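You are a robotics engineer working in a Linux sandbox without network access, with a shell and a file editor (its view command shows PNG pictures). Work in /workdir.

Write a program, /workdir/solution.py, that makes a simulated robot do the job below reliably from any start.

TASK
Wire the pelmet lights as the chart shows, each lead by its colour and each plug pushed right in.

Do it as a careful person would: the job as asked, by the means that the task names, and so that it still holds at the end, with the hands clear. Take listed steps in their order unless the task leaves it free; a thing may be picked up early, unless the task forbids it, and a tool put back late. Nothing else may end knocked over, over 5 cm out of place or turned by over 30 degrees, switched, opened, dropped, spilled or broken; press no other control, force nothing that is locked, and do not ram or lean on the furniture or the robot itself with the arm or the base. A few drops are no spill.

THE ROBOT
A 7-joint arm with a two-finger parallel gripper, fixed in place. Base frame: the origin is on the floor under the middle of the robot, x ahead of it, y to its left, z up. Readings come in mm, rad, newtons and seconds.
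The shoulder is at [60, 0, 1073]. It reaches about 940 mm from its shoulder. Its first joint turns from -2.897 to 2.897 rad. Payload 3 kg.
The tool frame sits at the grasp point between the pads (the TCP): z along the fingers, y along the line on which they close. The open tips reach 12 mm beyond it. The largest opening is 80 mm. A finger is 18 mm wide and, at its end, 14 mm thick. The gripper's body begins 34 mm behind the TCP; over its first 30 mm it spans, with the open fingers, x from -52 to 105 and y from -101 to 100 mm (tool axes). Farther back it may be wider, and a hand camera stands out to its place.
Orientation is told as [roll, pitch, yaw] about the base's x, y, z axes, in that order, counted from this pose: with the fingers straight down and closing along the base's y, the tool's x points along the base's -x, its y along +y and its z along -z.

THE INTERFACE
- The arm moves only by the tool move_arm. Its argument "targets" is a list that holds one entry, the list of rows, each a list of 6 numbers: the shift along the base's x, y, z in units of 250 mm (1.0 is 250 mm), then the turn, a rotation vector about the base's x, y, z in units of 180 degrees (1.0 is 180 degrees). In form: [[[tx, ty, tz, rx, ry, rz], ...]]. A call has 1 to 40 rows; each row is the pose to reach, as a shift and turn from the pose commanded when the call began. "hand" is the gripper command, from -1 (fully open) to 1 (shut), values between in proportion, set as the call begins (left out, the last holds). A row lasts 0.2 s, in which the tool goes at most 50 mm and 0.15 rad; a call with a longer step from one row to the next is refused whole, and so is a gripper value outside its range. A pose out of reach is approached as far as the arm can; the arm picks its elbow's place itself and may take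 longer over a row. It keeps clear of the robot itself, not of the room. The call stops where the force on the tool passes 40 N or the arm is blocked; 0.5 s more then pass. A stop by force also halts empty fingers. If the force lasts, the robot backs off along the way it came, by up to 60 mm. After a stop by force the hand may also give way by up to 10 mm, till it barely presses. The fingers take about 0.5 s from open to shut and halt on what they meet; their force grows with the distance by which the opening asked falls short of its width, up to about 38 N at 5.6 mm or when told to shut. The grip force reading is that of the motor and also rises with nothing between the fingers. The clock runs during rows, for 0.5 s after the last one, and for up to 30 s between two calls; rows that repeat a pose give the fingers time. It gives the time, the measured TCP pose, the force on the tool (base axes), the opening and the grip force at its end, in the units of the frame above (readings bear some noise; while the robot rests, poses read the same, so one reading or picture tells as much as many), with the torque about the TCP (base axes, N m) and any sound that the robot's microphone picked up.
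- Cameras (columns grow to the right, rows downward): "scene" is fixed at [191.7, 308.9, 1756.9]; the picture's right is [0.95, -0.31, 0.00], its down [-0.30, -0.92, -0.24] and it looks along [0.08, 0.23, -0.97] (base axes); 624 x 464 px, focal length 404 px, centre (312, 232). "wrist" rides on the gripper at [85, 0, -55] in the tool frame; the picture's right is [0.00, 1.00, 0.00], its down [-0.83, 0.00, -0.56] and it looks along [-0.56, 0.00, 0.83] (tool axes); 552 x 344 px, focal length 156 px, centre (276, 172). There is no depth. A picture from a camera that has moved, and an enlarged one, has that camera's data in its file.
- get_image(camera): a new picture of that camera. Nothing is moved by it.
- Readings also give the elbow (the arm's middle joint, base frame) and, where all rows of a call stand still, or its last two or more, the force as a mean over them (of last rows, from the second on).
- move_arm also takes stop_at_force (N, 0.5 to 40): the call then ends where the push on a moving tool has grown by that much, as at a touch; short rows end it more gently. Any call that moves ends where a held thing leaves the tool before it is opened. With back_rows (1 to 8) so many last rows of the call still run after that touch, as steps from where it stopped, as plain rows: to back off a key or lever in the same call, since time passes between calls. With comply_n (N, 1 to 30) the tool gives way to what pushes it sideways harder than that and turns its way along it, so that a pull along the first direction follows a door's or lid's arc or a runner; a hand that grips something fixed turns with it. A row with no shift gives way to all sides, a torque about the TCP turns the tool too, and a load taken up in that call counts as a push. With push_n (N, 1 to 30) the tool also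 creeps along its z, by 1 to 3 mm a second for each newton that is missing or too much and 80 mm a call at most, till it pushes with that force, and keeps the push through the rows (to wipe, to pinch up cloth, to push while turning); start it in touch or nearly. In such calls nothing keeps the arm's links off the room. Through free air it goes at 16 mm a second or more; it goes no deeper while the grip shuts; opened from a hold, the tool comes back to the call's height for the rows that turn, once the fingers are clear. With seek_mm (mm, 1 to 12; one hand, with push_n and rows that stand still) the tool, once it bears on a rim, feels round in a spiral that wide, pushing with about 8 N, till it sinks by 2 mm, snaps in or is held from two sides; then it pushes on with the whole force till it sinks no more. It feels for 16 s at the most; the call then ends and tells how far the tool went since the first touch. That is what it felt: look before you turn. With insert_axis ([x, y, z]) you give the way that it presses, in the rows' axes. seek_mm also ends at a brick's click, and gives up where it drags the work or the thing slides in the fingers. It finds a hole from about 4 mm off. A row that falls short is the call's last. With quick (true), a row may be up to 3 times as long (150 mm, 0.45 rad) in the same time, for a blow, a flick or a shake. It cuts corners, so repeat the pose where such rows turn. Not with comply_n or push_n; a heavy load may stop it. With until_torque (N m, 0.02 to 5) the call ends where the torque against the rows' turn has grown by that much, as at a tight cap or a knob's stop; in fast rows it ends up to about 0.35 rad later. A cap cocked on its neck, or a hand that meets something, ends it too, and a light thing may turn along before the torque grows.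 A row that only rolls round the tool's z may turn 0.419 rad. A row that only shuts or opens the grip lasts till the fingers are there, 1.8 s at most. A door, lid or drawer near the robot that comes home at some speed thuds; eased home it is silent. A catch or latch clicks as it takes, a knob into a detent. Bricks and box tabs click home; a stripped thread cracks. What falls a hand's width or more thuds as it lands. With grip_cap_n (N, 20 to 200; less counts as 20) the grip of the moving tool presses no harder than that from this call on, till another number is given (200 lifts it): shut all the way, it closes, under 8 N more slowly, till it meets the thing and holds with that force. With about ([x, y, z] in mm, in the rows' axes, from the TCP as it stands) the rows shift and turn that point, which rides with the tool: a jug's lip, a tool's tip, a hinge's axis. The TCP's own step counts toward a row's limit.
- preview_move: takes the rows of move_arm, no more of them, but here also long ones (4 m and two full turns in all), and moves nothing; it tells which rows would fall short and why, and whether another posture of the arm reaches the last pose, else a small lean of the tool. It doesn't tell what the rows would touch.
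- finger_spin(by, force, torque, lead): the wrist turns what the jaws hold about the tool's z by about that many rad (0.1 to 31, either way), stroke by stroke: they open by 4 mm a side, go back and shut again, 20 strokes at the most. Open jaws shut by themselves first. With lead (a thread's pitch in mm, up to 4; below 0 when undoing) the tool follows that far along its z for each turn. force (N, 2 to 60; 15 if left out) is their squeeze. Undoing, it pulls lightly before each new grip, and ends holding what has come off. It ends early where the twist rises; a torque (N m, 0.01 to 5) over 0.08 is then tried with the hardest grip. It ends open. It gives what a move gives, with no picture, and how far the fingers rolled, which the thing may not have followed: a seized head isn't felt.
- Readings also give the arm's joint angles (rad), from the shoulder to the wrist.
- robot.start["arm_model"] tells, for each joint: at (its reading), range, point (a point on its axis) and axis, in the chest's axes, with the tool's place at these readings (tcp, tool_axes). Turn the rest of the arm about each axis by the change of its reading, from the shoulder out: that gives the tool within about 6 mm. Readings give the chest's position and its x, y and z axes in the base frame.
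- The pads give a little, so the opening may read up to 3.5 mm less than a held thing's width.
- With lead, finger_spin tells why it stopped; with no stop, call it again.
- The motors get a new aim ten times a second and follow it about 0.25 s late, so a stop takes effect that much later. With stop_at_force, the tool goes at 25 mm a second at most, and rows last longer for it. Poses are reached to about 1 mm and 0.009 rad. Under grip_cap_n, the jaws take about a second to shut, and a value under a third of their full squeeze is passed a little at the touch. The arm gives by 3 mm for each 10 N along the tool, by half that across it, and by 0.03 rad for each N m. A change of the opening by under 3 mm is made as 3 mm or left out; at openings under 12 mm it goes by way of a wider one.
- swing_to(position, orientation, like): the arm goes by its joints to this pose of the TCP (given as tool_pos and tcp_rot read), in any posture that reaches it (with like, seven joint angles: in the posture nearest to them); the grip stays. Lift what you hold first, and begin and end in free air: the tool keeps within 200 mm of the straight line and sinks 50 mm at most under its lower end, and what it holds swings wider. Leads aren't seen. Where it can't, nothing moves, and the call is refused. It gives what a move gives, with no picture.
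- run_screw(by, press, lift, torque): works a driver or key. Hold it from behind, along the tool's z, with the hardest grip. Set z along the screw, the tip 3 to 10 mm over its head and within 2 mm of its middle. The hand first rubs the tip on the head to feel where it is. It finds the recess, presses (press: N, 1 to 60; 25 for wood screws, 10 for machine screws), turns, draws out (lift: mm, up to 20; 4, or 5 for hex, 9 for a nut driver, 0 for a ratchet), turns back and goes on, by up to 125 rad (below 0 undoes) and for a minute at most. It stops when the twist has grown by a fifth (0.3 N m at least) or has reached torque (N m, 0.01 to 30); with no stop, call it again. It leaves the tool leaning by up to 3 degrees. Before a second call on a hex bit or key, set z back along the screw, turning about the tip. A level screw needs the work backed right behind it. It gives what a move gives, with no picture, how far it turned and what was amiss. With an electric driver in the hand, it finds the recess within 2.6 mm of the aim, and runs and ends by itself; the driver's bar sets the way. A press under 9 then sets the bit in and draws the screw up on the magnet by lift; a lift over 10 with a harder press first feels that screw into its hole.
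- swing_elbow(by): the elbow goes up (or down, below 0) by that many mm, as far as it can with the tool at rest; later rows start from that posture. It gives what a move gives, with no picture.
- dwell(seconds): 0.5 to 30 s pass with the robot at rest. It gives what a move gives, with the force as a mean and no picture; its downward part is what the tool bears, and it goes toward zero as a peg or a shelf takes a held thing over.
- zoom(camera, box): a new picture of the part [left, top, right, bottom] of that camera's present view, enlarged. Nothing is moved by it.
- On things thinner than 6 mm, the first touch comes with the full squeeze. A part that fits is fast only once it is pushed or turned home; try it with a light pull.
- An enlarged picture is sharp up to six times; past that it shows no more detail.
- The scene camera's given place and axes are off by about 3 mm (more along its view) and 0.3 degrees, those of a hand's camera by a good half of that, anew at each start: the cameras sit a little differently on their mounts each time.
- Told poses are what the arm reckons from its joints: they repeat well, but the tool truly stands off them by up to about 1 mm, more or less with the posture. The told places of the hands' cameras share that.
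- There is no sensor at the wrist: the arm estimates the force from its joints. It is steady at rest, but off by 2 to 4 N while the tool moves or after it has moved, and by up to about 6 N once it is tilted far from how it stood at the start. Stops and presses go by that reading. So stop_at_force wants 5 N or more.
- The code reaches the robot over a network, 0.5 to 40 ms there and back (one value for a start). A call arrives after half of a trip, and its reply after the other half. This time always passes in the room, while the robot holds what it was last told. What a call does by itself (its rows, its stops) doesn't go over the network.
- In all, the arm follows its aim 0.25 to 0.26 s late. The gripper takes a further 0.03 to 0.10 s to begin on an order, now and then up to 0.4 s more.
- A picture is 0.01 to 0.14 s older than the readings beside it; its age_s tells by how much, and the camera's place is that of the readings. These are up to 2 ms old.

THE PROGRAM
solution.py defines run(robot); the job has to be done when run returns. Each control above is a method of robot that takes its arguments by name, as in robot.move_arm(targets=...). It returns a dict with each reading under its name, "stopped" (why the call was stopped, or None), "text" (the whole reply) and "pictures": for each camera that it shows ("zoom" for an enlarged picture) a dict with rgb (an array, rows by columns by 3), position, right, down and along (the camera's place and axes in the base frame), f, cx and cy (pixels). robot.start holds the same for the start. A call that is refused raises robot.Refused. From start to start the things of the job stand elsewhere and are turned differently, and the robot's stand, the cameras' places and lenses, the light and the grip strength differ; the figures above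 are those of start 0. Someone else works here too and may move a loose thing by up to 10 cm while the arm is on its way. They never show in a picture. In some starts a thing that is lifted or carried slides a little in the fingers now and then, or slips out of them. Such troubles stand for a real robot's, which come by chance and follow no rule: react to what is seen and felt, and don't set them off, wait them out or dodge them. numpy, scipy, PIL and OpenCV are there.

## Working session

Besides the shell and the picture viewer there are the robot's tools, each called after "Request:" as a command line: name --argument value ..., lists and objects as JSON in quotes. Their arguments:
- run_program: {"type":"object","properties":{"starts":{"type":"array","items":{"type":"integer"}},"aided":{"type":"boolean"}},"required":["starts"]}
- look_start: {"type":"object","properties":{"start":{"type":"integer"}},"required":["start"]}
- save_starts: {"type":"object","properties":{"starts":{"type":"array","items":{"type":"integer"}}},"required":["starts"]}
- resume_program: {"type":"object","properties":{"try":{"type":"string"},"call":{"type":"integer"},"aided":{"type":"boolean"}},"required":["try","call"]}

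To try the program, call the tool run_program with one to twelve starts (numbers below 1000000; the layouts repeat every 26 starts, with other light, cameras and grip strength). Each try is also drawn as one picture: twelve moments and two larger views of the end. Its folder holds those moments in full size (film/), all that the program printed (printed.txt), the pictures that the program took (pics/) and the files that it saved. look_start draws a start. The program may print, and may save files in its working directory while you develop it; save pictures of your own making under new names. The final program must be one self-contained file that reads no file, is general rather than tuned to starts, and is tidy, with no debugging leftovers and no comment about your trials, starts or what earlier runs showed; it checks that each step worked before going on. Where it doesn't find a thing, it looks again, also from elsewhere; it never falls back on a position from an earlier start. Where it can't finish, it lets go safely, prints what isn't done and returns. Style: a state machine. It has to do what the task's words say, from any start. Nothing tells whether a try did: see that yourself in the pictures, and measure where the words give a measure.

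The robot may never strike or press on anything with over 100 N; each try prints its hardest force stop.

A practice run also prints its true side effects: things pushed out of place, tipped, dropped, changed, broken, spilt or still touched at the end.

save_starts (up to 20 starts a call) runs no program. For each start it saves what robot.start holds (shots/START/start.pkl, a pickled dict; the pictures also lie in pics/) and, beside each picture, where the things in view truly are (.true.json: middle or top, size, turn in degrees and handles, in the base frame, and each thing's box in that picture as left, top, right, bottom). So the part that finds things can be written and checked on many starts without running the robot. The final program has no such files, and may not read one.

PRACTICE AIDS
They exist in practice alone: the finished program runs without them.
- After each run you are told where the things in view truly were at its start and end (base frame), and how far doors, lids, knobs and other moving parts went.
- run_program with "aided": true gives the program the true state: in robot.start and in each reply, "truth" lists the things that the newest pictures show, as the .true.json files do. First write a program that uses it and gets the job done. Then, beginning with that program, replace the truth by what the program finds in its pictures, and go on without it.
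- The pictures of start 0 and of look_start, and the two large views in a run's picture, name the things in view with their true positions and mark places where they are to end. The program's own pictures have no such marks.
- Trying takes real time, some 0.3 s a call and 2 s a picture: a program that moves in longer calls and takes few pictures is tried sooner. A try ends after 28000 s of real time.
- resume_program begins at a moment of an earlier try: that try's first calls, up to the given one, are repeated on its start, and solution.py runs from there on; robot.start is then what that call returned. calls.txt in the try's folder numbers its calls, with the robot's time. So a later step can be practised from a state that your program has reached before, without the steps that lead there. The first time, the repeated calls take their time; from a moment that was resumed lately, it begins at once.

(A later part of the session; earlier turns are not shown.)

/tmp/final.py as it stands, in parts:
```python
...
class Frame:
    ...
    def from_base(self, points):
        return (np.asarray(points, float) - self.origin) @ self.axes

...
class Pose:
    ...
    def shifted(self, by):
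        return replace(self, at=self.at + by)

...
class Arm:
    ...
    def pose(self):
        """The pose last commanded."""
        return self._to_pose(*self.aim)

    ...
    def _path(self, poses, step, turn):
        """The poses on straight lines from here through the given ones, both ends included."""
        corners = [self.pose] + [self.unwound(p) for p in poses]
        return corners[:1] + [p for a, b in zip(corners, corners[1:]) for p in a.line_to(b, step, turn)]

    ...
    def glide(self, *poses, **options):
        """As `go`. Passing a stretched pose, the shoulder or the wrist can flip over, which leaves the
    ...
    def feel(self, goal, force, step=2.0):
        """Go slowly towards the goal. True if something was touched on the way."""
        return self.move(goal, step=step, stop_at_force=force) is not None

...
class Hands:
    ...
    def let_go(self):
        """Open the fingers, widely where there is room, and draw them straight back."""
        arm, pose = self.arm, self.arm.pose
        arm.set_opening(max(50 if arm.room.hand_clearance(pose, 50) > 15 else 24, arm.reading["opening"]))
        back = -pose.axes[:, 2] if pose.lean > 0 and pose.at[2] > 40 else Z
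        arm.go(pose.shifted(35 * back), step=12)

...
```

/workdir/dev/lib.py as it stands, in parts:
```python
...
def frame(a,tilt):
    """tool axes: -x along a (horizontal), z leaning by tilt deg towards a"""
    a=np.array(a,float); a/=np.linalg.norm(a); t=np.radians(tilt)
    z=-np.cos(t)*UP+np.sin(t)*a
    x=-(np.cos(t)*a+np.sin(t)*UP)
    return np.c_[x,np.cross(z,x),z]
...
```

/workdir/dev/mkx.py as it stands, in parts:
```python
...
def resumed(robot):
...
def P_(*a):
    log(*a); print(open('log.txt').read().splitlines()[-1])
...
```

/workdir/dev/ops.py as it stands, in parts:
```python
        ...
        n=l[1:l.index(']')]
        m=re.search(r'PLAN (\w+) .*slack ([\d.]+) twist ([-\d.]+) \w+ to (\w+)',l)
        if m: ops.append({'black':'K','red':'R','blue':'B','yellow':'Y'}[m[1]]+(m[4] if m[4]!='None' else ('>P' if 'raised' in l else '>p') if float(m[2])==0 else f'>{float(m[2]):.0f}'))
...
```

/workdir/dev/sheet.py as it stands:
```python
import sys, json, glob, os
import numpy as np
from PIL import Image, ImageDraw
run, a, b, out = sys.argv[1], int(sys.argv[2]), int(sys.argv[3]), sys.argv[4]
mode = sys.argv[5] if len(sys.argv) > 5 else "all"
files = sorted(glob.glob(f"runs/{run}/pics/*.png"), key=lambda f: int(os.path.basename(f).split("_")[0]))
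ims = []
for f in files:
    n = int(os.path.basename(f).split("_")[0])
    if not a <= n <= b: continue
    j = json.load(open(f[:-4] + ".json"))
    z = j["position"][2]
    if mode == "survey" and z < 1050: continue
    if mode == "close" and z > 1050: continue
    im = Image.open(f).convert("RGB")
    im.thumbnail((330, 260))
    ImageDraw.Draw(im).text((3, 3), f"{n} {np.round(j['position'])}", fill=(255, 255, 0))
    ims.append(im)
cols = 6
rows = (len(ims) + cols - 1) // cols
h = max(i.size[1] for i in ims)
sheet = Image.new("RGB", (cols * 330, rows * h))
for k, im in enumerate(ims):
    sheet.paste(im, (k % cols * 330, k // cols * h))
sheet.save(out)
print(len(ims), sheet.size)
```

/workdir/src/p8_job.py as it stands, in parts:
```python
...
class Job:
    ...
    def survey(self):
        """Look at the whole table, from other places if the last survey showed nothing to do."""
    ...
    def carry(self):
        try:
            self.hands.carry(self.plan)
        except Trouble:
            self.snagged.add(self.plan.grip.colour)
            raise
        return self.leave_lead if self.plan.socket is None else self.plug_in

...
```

View /tmp/s1.png

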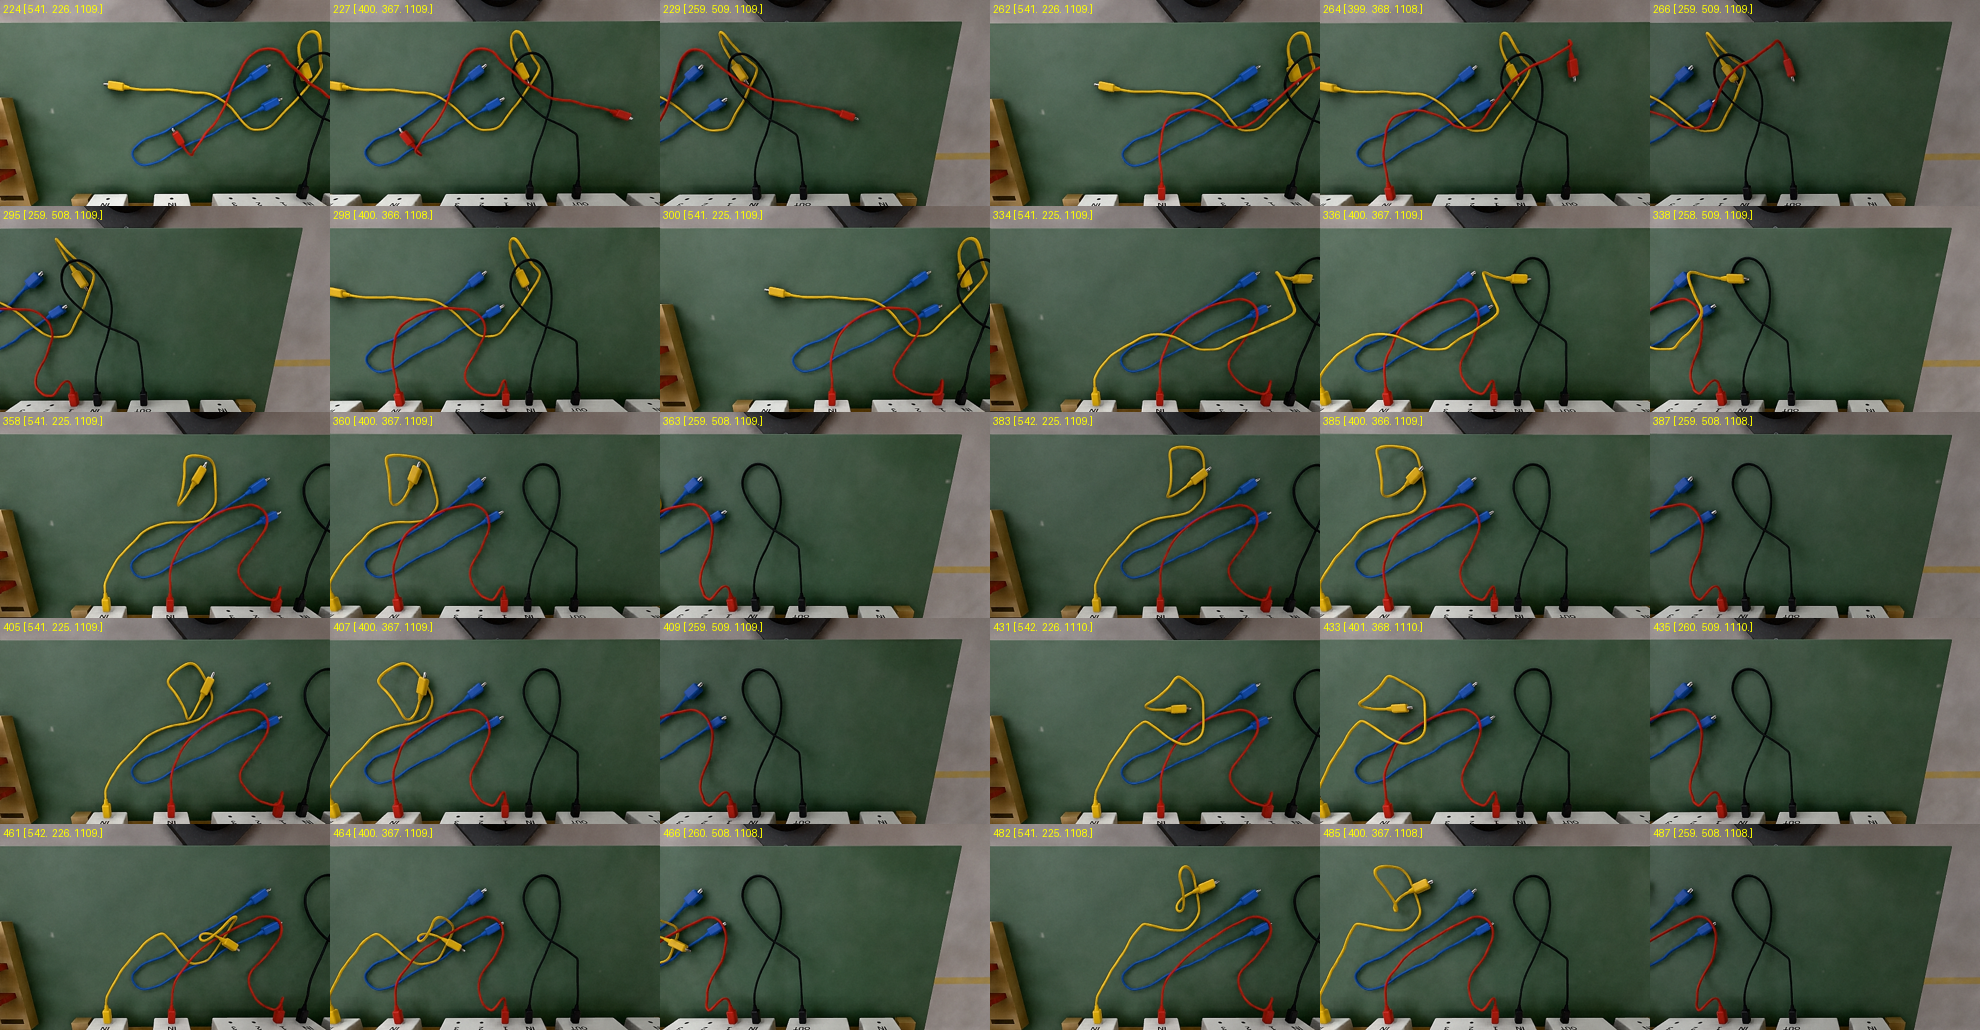

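```bash
cd /workdir; python3 dev/sheet.py 038_start716 15 222 /tmp/s1.png survey; head -40 runs/038_start716/log.txt | cut -c1-200
```

```text
18 (1980, 618)
[16] FRAME [535.707299646943, 500.98648155663074, 742.1487421314793, -0.7866409278398112]
[16] CAM [0.8568573620152217, -0.2709615654830044, -2.9599607605155676, -0.00023295690531550622, -0.0023615360354691437, -0.0021274215123675082]
[16] ['blue', 'black', 'black', 'red', 'blue', 'yellow', 'red', 'yellow']
[22] SURVEY 1 black(116.4,-35.4,7.0 h-165 p-0.0) black(127.3,-79.9,7.0 h-167 p-0.0) red(-69.6,-191.7,7.0 h3 p0.0) red(-65.9,-237.3,7.0 h3 p0.0) blue(0.4,-175.4,7.0 h-155 p-0.0) blue(22.0,-215.7,7.0 h-
[22] gaps {0: None, 1: None, 2: None, 3: None, 4: None, 5: None, 6: None, 7: None}
[22] strays 10
[22] option black black(116.4,-35.4,7.0 h-165 p-0.0) under 0.00 grip None
[22] option black black(127.3,-79.9,7.0 h-167 p-0.0) under 0.00 grip None
[22] option red red(-69.6,-191.7,7.0 h3 p0.0) under 0.00 grip None
[22] option red red(-65.9,-237.3,7.0 h3 p0.0) under 0.00 grip None
[22] option blue blue(0.4,-175.4,7.0 h-155 p-0.0) under 405.00 grip 0.00
[22] option blue blue(22.0,-215.7,7.0 h-152 p-0.0) under 340.00 grip 0.00
[22] option yellow yellow(-132.3,-10.3,7.0 h-4 p0.0) under 0.00 grip None
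[22] option yellow yellow(-136.6,-56.0,7.0 h-4 p0.0) under 0.00 grip None
[22] spot [360.0, -190.0, 7.0] 0.00 hang 453.00 shift False
[22] PLAN yellow (-276.2,-92.5,14.7 h38 l25 r0) slack 150.00 twist 0.00 False to None 
[28] cable off by [0.3, -0.4, 1.1] 2
[31] shut 2.10 -1.63
[36] SWING (360.0,-190.0,490.0 h90 l51 r0) [1.499, -0.66, -1.21, 2.173, -0.244, 0.445, -0.49] [0.1, -0.2, -0.0, 2.1, 0.9, 0.7, -1.3]
[45] SHAKE
[54] SURVEY 2 black(115.6,-35.7,7.0 h-166 p-0.0) black(127.8,-80.0,7.0 h-165 p-0.0) red(-70.6,-191.3,7.0 h3 p0.0) red(-63.5,-261.4,7.0 h-7 p-0.0) blue(21.6,-215.7,7.0 h-151 p-0.0) blue(-0.0,-175.7,7.0
[54] gaps {0: None, 1: None, 2: None, 3: None, 4: None, 5: None, 6: None, 7: None}
[54] strays 6
[54] option black black(115.6,-35.7,7.0 h-166 p-0.0) under 0.00 grip None
[54] option black black(127.8,-80.0,7.0 h-165 p-0.0) under 0.00 grip None
[54] option red red(-70.6,-191.3,7.0 h3 p0.0) under 59.00 grip None
[54] option red red(-63.5,-261.4,7.0 h-7 p-0.0) under 598.00 grip None
[54] option blue blue(21.6,-215.7,7.0 h-151 p-0.0) under 553.00 grip 0.00
[54] option blue blue(-0.0,-175.7,7.0 h-151 p-0.0) under 560.00 grip 0.00
[54] option yellow yellow(286.4,-208.0,7.0 h-7 p0.0) under 0.00 grip 0.21
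[54] option yellow yellow(-56.6,-229.4,7.0 h74 p0.0) under 0.00 grip 0.20
[54] spot [280.0, -150.0, 7.0] 195.00 hang 0.00 shift True
[54] PLAN black (124.6,-83.9,19.2 h50 l25 r0) slack 0.00 twist 35.00 True to None raised
[56] hover black(127.1,-80.2,7.0 h-165 p0.0) 0.85 2.64
[58] hover black(127.4,-80.1,7.0 h-165 p0.0) 0.84 2.58
[61] shut 12.90 -0.03
[73] SURVEY 3 black(116.0,-35.3,7.0 h-166 p-0.0) black(281.3,-156.2,7.0 h-163 p-0.0) red(-69.9,-191.2,7.0 h5 p0.0) red(-63.4,-261.6,7.0 h-7 p-0.0) blue(22.0,-215.8,7.0 h-153 p-0.0) blue(0.6,-175.1,7.0
[73] gaps {0: None, 1: None, 2: None, 3: None, 4: None, 5: None, 6: None, 7: None}
[73] strays 10
[73] option black black(116.0,-35.3,7.0 h-166 p-0.0) under 0.00 grip None
```

View /tmp/s1.png

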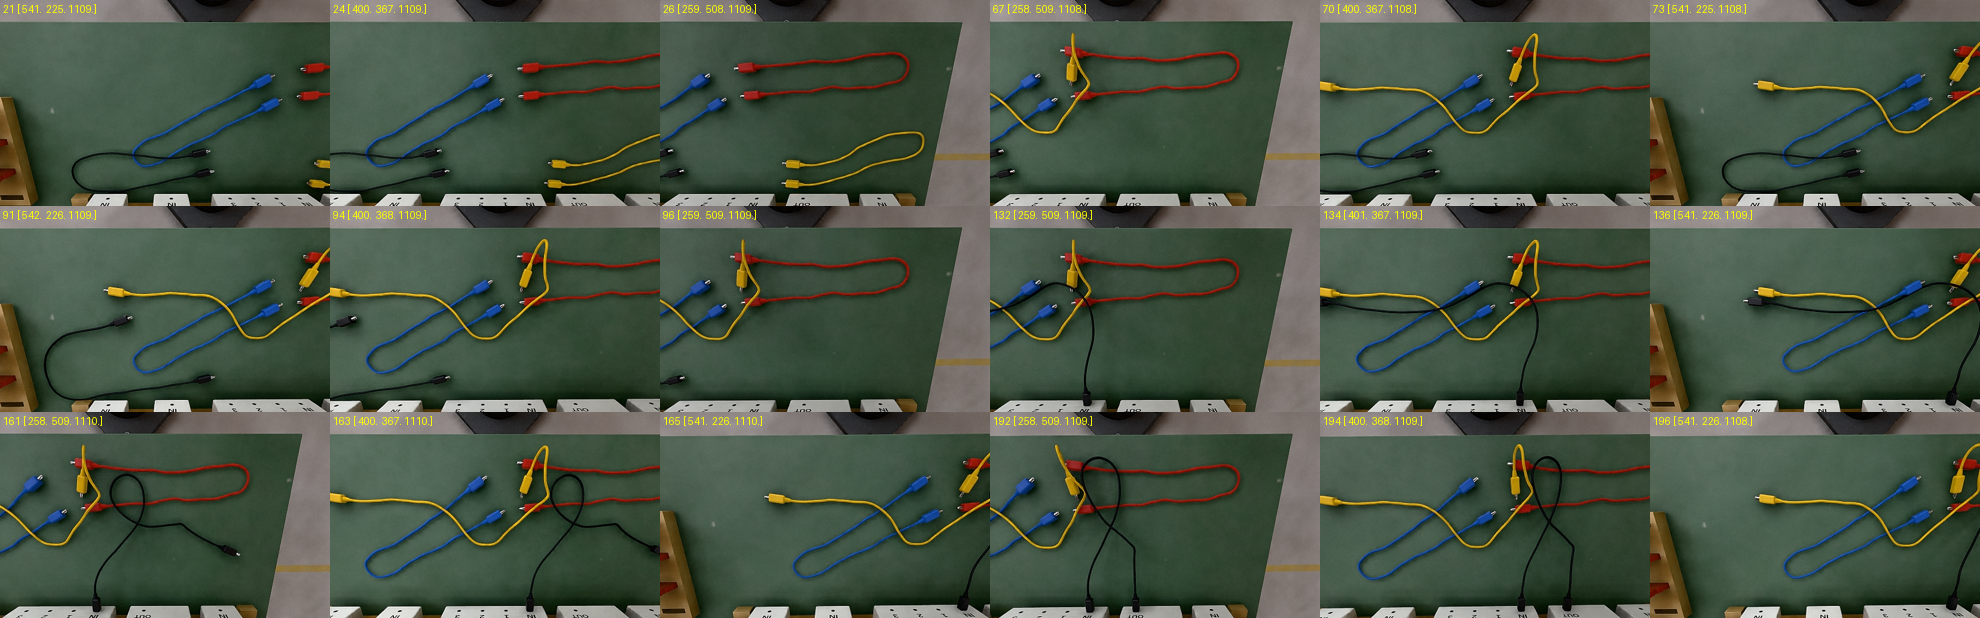

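```bash
cd /workdir; cat > dev/after.py <<'EOF'
# after.py run -> survey maps before and after each cable grip with slack > 60
import re, sys, glob, cv2, numpy as np
ims=[]
for pre in sys.argv[2:]:
  for d in sorted(glob.glob(f'/workdir/runs/{pre}*')):
    last=None; pend=None
    for l in open(d+'/log.txt'):
        m=re.search(r'SURVEY (\d+)',l)
        if m:
            n=int(m[1])
            if pend:
                im=cv2.imread(f'{d}/s{n:02d}.png')
                if im is not None:
                    im=cv2.resize(im,None,fx=0.7,fy=0.7)
                    cv2.putText(im,pend,(5,20),0,0.6,(255,255,255),2); ims.append(im)
                pend=None
        m=re.search(r'spot .* hang ([\d.]+)',l)
        if m: hang=float(m[1])
        m=re.search(r'PLAN (\w+) .*slack ([\d.]+) twist ([-\d.]+) \w+ to (\w+)',l)
        if m and float(m[2])>=int(sys.argv[1]): pend=f"{d.split('/')[-1]} {l[:l.index(']')+1]} {m[1]} {m[2]} hang {hang:.0f}"
        if 'TROUBLE' in l and pend: pend+=' !'
cols=3; ims+=[ims[0]*0]*(-len(ims)%cols)
cv2.imwrite('/tmp/s1.png',np.vstack([np.hstack(ims[r:r+cols]) for r in range(0,len(ims),cols)]))
EOF
python3 dev/after.py 66 038
```

```text
(no output)
```

View /tmp/s1.png

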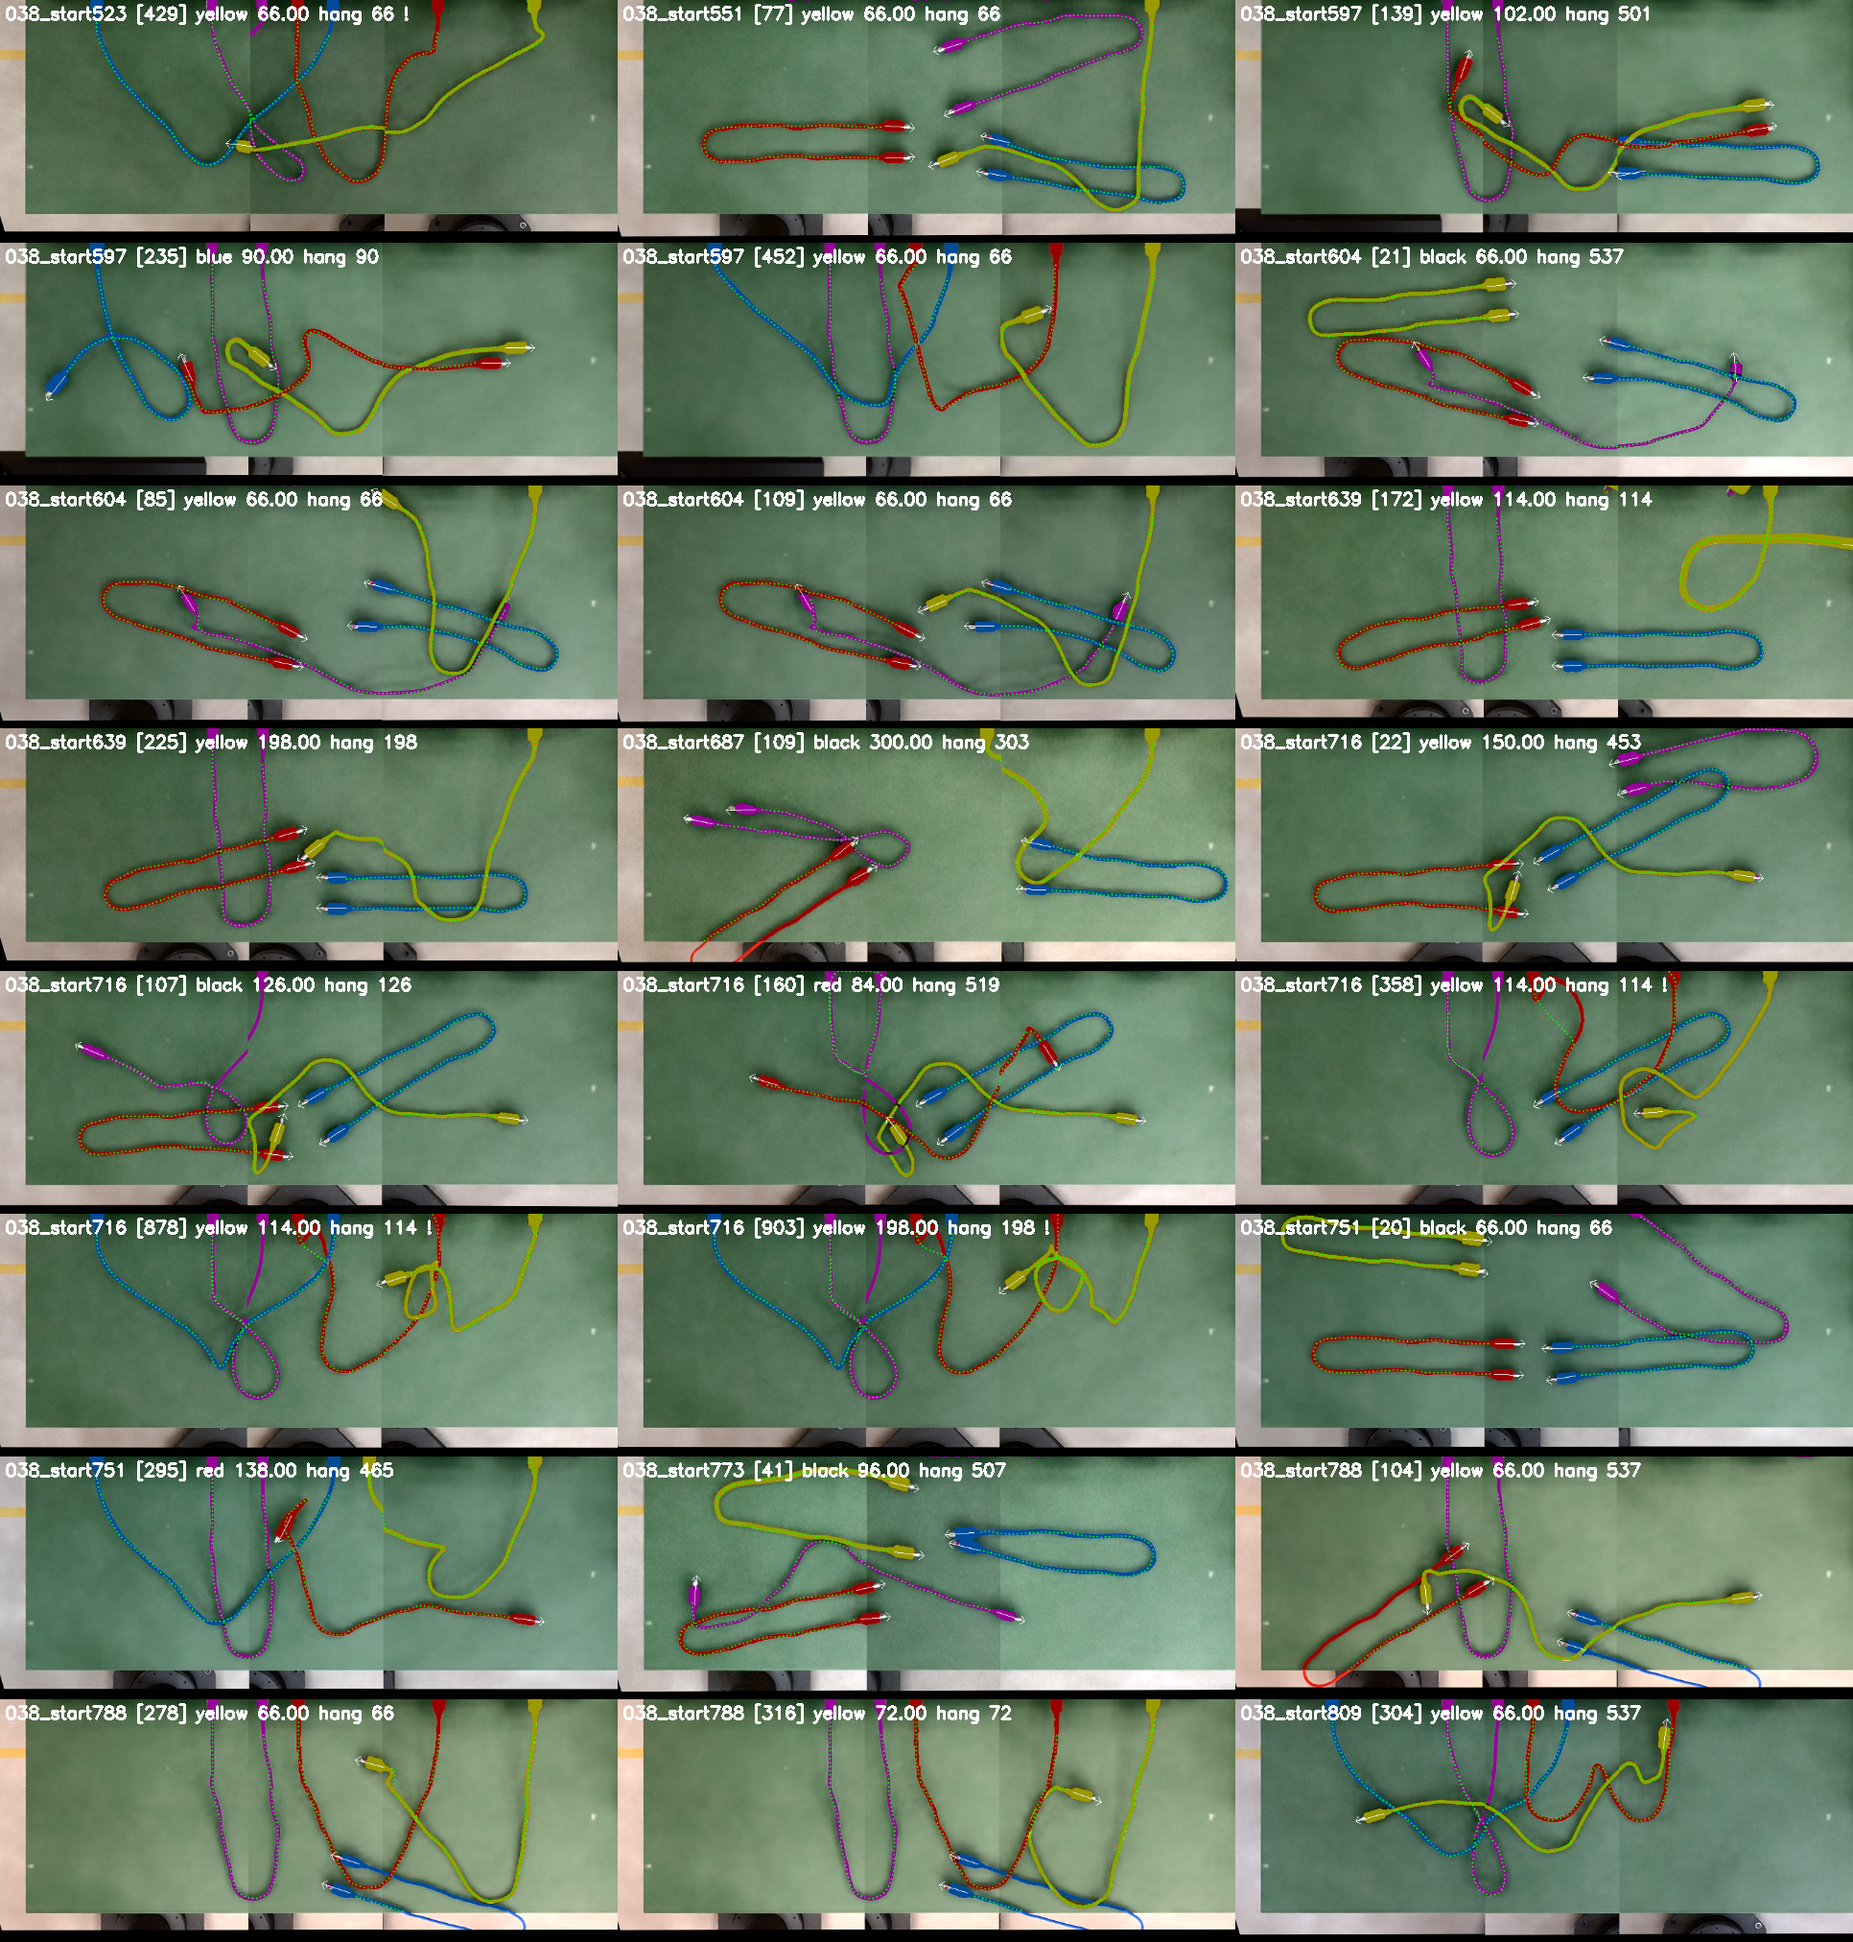

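```bash
cd /workdir; cp solution.py old/solution_039.py; cp -r src old/src_039; cat build.sh build_final.sh; cat dev/dl.py; cat dev/x5.py; ls shots; grep -n "_plan_to_lay" -A62 src/p6_plan.py | sed -n 8,200p | grep -n "log("; cat dev/ed.py
```

```text
#!/bin/bash
# usage: build.sh [more files to append]
cd /workdir; cat src/p[0-9]*.py "$@" > solution.py
python3 -m py_compile solution.py && wc -l solution.py
#!/bin/bash
# the program without its practice logging
cd /workdir
cat src/p[0-9]*.py | grep -vE '^\s+(log|dump|truth|truth_near|true_gaps)\(|^\s+g = self.plan.grip$' | sed 's/Counted(robot)/robot/' > ${1:-solution.py}
python3 -m py_compile ${1:-solution.py} && wc -l ${1:-solution.py}
import sys,json,glob,pickle,time,re,os
sys.path.insert(0,'/workdir/dev')
from mont import mont
exec(''.join(open(f).read() for f in sorted(glob.glob('/workdir/src/p[0-9]*.py'))))
def pic(f):
    j=json.load(open(f.replace('.png','.json')))
    c={k:(np.array(v) if isinstance(v,list) else v) for k,v in j.items()}
    c['rgb']=cv2.imread(f)[:,:,::-1].copy()
    return c
def frame_of(d):
    m=re.search(r'FRAME (\[.*\])',open(d+('/log.txt' if os.path.exists(d+'/log.txt') else '/printed.txt')).read()); v=json.loads(m.group(1)); return Frame(v[:3],v[3])
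def pics(d): return sorted(glob.glob(d+'/pics/*.png'))
class Fake:
    def __init__(s,i): s.start=pickle.load(open(f'/workdir/shots/{i}/start.pkl','rb'))
def fake_arm(i):
    a=Arm(Fake(i)); b=json.load(open('/workdir/dev/trueboards.json'))[str(i)]; a.frame=Frame([b[0],b[1],740],rad(b[2])); return a
def cam_of(d):
    m=re.search(r'CAM (\[.*\])',open(d+('/log.txt' if os.path.exists(d+'/log.txt') else '/printed.txt')).read()); return np.array(json.loads(m.group(1)))
PAINT={'black':(255,0,255),'red':(0,0,255),'blue':(255,128,0),'yellow':(0,255,255),'metal':(255,255,255)}
def paint(masks,base):
    o=(base[:,:,::-1]*0.7).astype(np.uint8).copy()
    for k,c in PAINT.items():
        if k in masks: o[masks[k]>0.5]=c
    return o
def draw_survey(S,traces=True):
    base=np.zeros(MAP.shape,np.uint8)
    nearest=np.argmin([np.abs(MAP[...,0]-v.at[0]) for v in S.views],0)
    for n,v in enumerate(S.views): base[nearest==n]=np.clip(v.sample(v.rgb,MAP)*1.5,0,255)[nearest==n]
    o=base[:,:,::-1].copy()
    for k,c in PAINT.items():
        if k in S.maps: o[S.maps[k]]=(np.array(c)*0.6)
    P=lambda p:tuple(int(round(t)) for t in (p[:2]-MAP_CORNER[:2]))
    for c in COLOURS:
        for k,p in enumerate(S.plugs[c]):
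            cv2.arrowedLine(o,P(p.point(-14)),P(p.point(30)),(255,255,255),1,tipLength=0.2)
        ends=S.plugs[c]+[p for p in S.plugs_in.values() if p.colour==c]
        if traces and ends:
            t=S.trace(ends[0])
            for q in t: cv2.circle(o,P(q),1,(0,255,0),-1)
    return o[::-1].copy()

def log(*a): pass
def call_pic(d,n):
    "picture taken by call n"
    fs=pics(d)[2:]; calls=[int(l.split()[0]) for l in open(d+'/joints.txt') if l.split()[1] in('zoom','get_image')]
    return fs[calls.index(n)]
def draw_plug(im,view,plug,col=(0,255,0)):
    R=Rotation.from_euler('ZY',[plug.heading,-plug.pitch]).as_matrix()
    P=grid([-12,12],[-5,5],[-5,5]); sph=unit(np.random.RandomState(0).randn(60,3))*2
    px=view.project(plug.at+(P[:,None]+sph).reshape(-1,3)@R.T)
    cv2.polylines(im,[cv2.convexHull(np.round(px).astype(np.int32))],True,col,1)
def run(robot):
    s=robot.start
    print(s['text'][:900])
    print([k for k in s])
    for rows in ([[0,0,0,0,0,0],[0,0,0.1,0,0,0],[0,0,0.2,0,0,0]],):
        print(robot.preview_move(targets=[rows])['text'][:600])
        r=robot.move_arm(targets=[rows]); print(r['text'][:900])
0
1
10
109
11
12
13
14
15
16
167
17
18
19
2
20
21
22
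23
24
25
27
3
337
4
5
6
7
8
81
9
29:277-                    log("spot", plugs[n], np.degrees(headings[n]), "hang", hang, "shift", shift)
def sub(f,a,b,cnt=1):
    f='/workdir/src/'+f if not f.startswith('/') else f
    s=open(f).read(); assert a in s,(f,a); open(f,'w').write(s.replace(a,b,cnt))
def between(f,a,b,new):
    f='/workdir/src/'+f
    s=open(f).read(); i=s.index(a); j=s.index(b,i) if b else len(s); open(f,'w').write(s[:i]+new+s[j:])
```

Request:
save_starts --starts '[716,597,751,773,788,809,604,1040]'

```text
shots/716: start.pkl, pics/000_scene.true.json, pics/000_wrist.true.json
shots/597: start.pkl, pics/000_scene.true.json, pics/000_wrist.true.json
shots/751: start.pkl, pics/000_scene.true.json, pics/000_wrist.true.json
shots/773: start.pkl, pics/000_scene.true.json, pics/000_wrist.true.json
shots/788: start.pkl, pics/000_scene.true.json, pics/000_wrist.true.json
shots/809: start.pkl, pics/000_scene.true.json, pics/000_wrist.true.json
shots/604: start.pkl, pics/000_scene.true.json, pics/000_wrist.true.json
shots/1040: start.pkl, pics/000_scene.true.json, pics/000_wrist.true.json
```

```bash
cd /workdir; cat > dev/x6.py <<'EOF'
def watch(a, colour):
    a.robot.get_image(camera='wrist'); m=a.measured
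    out=[]
    for t in a.robot.last.get('truth',[]):
        if t['name']==colour+' plug':
            out += [a.frame.from_base(t['centre'])-m.at, 'tilt', t['tilt']]
    P_('hand', m, *out)

def run(robot):
    job=resumed(robot); a=job.arm
    state=job.survey
    while state != job.carry: state=state()
    p=job.plan; c=p.grip.colour
    a.glide(a.pose.shifted(p.grip.way_out)); watch(a,c)
    a.glide(*p.lift); watch(a,c)
    n=len(p.carry)
    a.glide(*p.carry[:n-6]); watch(a,c)
    for q in p.carry[n-6:n-2]:
        a.glide(q); watch(a,c)
    for q in a._path([p.carry[-2], p.carry[-1].shifted(15*Z)], 35, 1)[1:]:
        a.glide(q); watch(a,c)
    a.feel(p.carry[-1],8); watch(a,c)
    job.hands.let_go(); watch(a,c)
    job.survey()
EOF
python3 dev/mkx.py 038_start716 dev/x6.py; sed -n 14,19p runs/038_start716/calls.txt
```

```text
1834 solution.py
14 17.4 s get_image
15 19.9 s move_arm
16 20.0 s get_image
17 23.1 s move_arm
18 23.2 s zoom
19 25.0 s move_arm
```

Request:
resume_program --try "038_start716" --call 16 --aided true

```text
start 716: the program ran to its end; ended at 167 s after 63 calls; force stops 0; side effects: none; picture: runs/041_start716/film.png
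truly, at the start (base frame, mm): black lead middle [706.0, 280.0, 743.0]; black plug middle [570.0, 354.0, 747.0], turned -31.0 degrees; black plug middle [593.0, 394.0, 747.0], turned 152.0 degrees; red lead middle [216.0, 499.0, 743.0]; red plug middle [322.0, 380.0, 747.0], turned 61.0 degrees; red plug middle [352.0, 415.0, 747.0], turned -129.0 degrees; blue lead middle [557.0, 310.0, 743.0]; blue plug middle [400.0, 333.0, 747.0], turned -103.0 degrees; blue plug middle [413.0, 377.0, 747.0], turned -80.0 degrees; yellow lead middle [287.0, 656.0, 743.0]; yellow plug middle [400.0, 558.0, 747.0], turned 127.0 degrees; yellow plug middle [435.0, 588.0, 747.0], turned 131.0 degrees
truly, at the end (base frame, mm): black lead middle [706.0, 280.0, 743.0]; black plug middle [570.0, 354.0, 747.0], turned -31.0 degrees; black plug middle [593.0, 394.0, 747.0], turned 152.0 degrees; red lead middle [216.0, 499.0, 743.0]; red plug middle [322.0, 380.0, 747.0], turned 33.0 degrees; red plug middle [345.0, 408.0, 747.0], turned -117.0 degrees; blue lead middle [557.0, 310.0, 743.0]; blue plug middle [400.0, 333.0, 747.0], turned -103.0 degrees; blue plug middle [413.0, 377.0, 747.0], turned -80.0 degrees; yellow lead middle [418.0, 309.0, 756.0]; yellow plug middle [404.0, 500.0, 749.0], turned 117.0 degrees; yellow plug middle [614.0, 150.0, 747.0], turned -16.0 degrees; wiring chart middle [660.0, 625.0, 1013.0], turned -45.0 degrees; heart board middle [827.0, 57.0, 824.0], turned -45.0 degrees; fir board middle [785.0, 14.0, 824.0], turned -45.0 degrees; heart board middle [870.0, 99.0, 824.0], turned -45.0 degrees
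[18] hand (-274.9,-92.6,21.2 h37 l25 r0) [137.3, 36.8, -16.3] tilt 90 [142.2, 82.8, -16.3] tilt 90
[21] hand (-239.7,-149.6,487.9 h90 l51 r0) [3.1, 49.9, -148.0] tilt 14 [8.1, -4.6, -437.0] tilt 12
[26] hand (360.0,-170.2,490.1 h90 l51 r-0) [7.4, 47.2, -148.2] tilt 14 [-26.5, -19.3, -436.2] tilt 10
[28] hand (360.0,-169.7,489.9 h90 l51 r0) [3.8, 48.8, -148.0] tilt 14 [-16.7, -19.8, -437.0] tilt 10
[30] hand (231.6,-169.7,407.7 h90 l43 r0) [11.3, 43.6, -150.8] tilt 16 [83.5, -27.0, -392.8] tilt 48
[32] hand (116.7,-170.1,348.5 h90 l38 r0) [13.8, 38.9, -152.6] tilt 16 [191.4, -22.4, -337.6] tilt 68
[35] hand (25.2,-169.7,272.7 h-180 l25 r0) [-23.4, 7.3, -156.8] tilt 12 [278.6, -22.8, -267.8] tilt 90
[37] hand (9.5,-170.3,244.4 h-180 l25 r0) [-26.1, 3.6, -156.5] tilt 12 [294.3, -22.2, -239.5] tilt 90
[39] hand (-5.1,-169.9,215.2 h-180 l25 r0) [-25.6, 3.2, -156.3] tilt 12 [308.9, -22.5, -210.3] tilt 90
[41] hand (-19.8,-170.1,186.2 h-180 l25 r0) [-25.7, 4.1, -156.3] tilt 12 [323.6, -22.4, -181.3] tilt 90
[43] hand (-34.7,-169.8,158.4 h-180 l25 r0) [-17.9, -8.9, -141.5] tilt 38 [338.4, -22.6, -153.5] tilt 90
[45] hand (-40.4,-169.6,126.4 h-180 l25 r0) [-12.2, 3.6, -114.5] tilt 69 [344.2, -22.8, -121.5] tilt 90
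[47] hand (-46.0,-170.1,94.8 h-180 l25 r0) [-8.1, 12.6, -85.9] tilt 82 [349.8, -22.3, -89.9] tilt 90
[49] hand (-50.9,-169.7,62.8 h-180 l25 r0) [-30.1, 56.0, -54.9] tilt 100 [354.7, -22.8, -57.9] tilt 90
[51] hand (-56.3,-169.6,31.5 h-180 l25 r0) [-26.1, 58.7, -23.6] tilt 90 [360.1, -22.9, -26.6] tilt 90
[53] hand (-56.0,-169.4,26.2 h-180 l25 r0) [-26.4, 58.5, -18.3] tilt 90 [359.8, -23.0, -21.3] tilt 90
[56] hand (-56.4,-170.1,60.8 h-180 l25 r0) [-35.2, 75.4, -53.9] tilt 99 [360.2, -22.4, -55.9] tilt 90
```

```bash
cd /workdir; ls runs | tail -3; diff -rq src old/src_039; grep -n "def _plan_to_lay" src/p6_plan.py; sed -n '/def _plan_to_lay/,$p' src/p6_plan.py; python3 dev/sheet.py 041_start716 0 100 /tmp/s1.png all
```

```text
039_start1318
039_start1346
041_start716
244:    def _plan_to_lay(self, grip, on_top):
    def _plan_to_lay(self, grip, on_top):
        """A free lead that lies on top and is held near its plug is only shifted. Of any other free lead
        the longer end is laid out, and of a lead that is plugged in the loose end.
        """
        seated = self.survey.seated(grip.colour)
        shift = on_top and not seated and grip.slack <= STIFF_LENGTH
        far_end = not shift and not seated and grip.slack < LEAD_LENGTH / 2
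        hang = LEAD_LENGTH - grip.slack if far_end else grip.slack
        lift = [] if shift else self._lift(grip)
        if lift is None:
            return None
        spots = grid(np.arange(-380, 401, 20), np.arange(-270, -89, 20), [7], rad(np.arange(0, 360, 15)))
        plugs, headings = spots[:, :3], spots[:, 3]
        hands = plugs - (0.92 if far_end else 1) * hang * towards(headings)
        on_table = on_map(self.survey.edge_distance, hands) > 20 + 40 * far_end
        costs = np.where(on_table & (hands[:, 1] < -70), 0, np.inf)
        if far_end:
            costs += np.clip(-190 - (hands + plugs)[:, 1] / 2, 0, None) / 50
        if shift:
            turn = np.abs(wrap(headings - grip.to_plug + grip.twist))
            costs += 0.5 * turn + np.linalg.norm(hands - grip.pose.at, axis=1) / 200
        for plug in seated:
            line = hands - plug.point(-100)
            taut = np.linalg.norm(line, axis=1) / (LEAD_LENGTH - grip.slack - 100)
            bend = np.abs(wrap(headings - np.arctan2(line[:, 1], line[:, 0])))
            costs += np.where(taut < 0.9, 1.5 * (1 - taut) + bend, np.inf)
        doubt = 0 if hang <= STIFF_LENGTH else 35
        for n in islice(self._spots(grip.colour, plugs, headings, costs, doubt), 12):
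            for lean in (grip.pose.lean, 0.0)[:1 + (grip.slack > 0)]:
                heading = headings[n] + np.pi * (grip.reverse != far_end)
                end = Pose(np.r_[hands[n, :2], fingertip_height(lean) + 1.5 + grip.raised], heading, lean)
                carry = self._way_down(lift[-1] if lift else grip.pose.shifted(grip.way_out), plugs[n], end, hang)
                if carry and self._stays_slack(grip, carry):
                    log("spot", plugs[n], np.degrees(headings[n]), "hang", hang, "shift", shift)
                    return Plan(grip, lift, carry)
        return None

    def _way_down(self, start, spot, end, hang):
        """Waypoints that set the plug on the spot and the hand at `end`, drawing the cable straight; or None."""
        if hang <= STIFF_LENGTH:
            down = [end.shifted(14 * Z + 0.3 * (spot - end.at) * [1, 1, 0]), end]
        else:
            points = [spot + (hang + 30) * Z, *arc(spot, end.at, hang)]
            down = [aloft(p, p[2]) if p[2] > 300 else replace(end, at=p + 15 * Z) for p in points] + [end]
        way = self.arm.way_to(down[0], 15, start=start, height=75)
        if way and self.arm.way_is_clear([*down, end.shifted(HOVER * Z)], 26):
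            return way + down[1:]
        return None
25 (1980, 1030)
```

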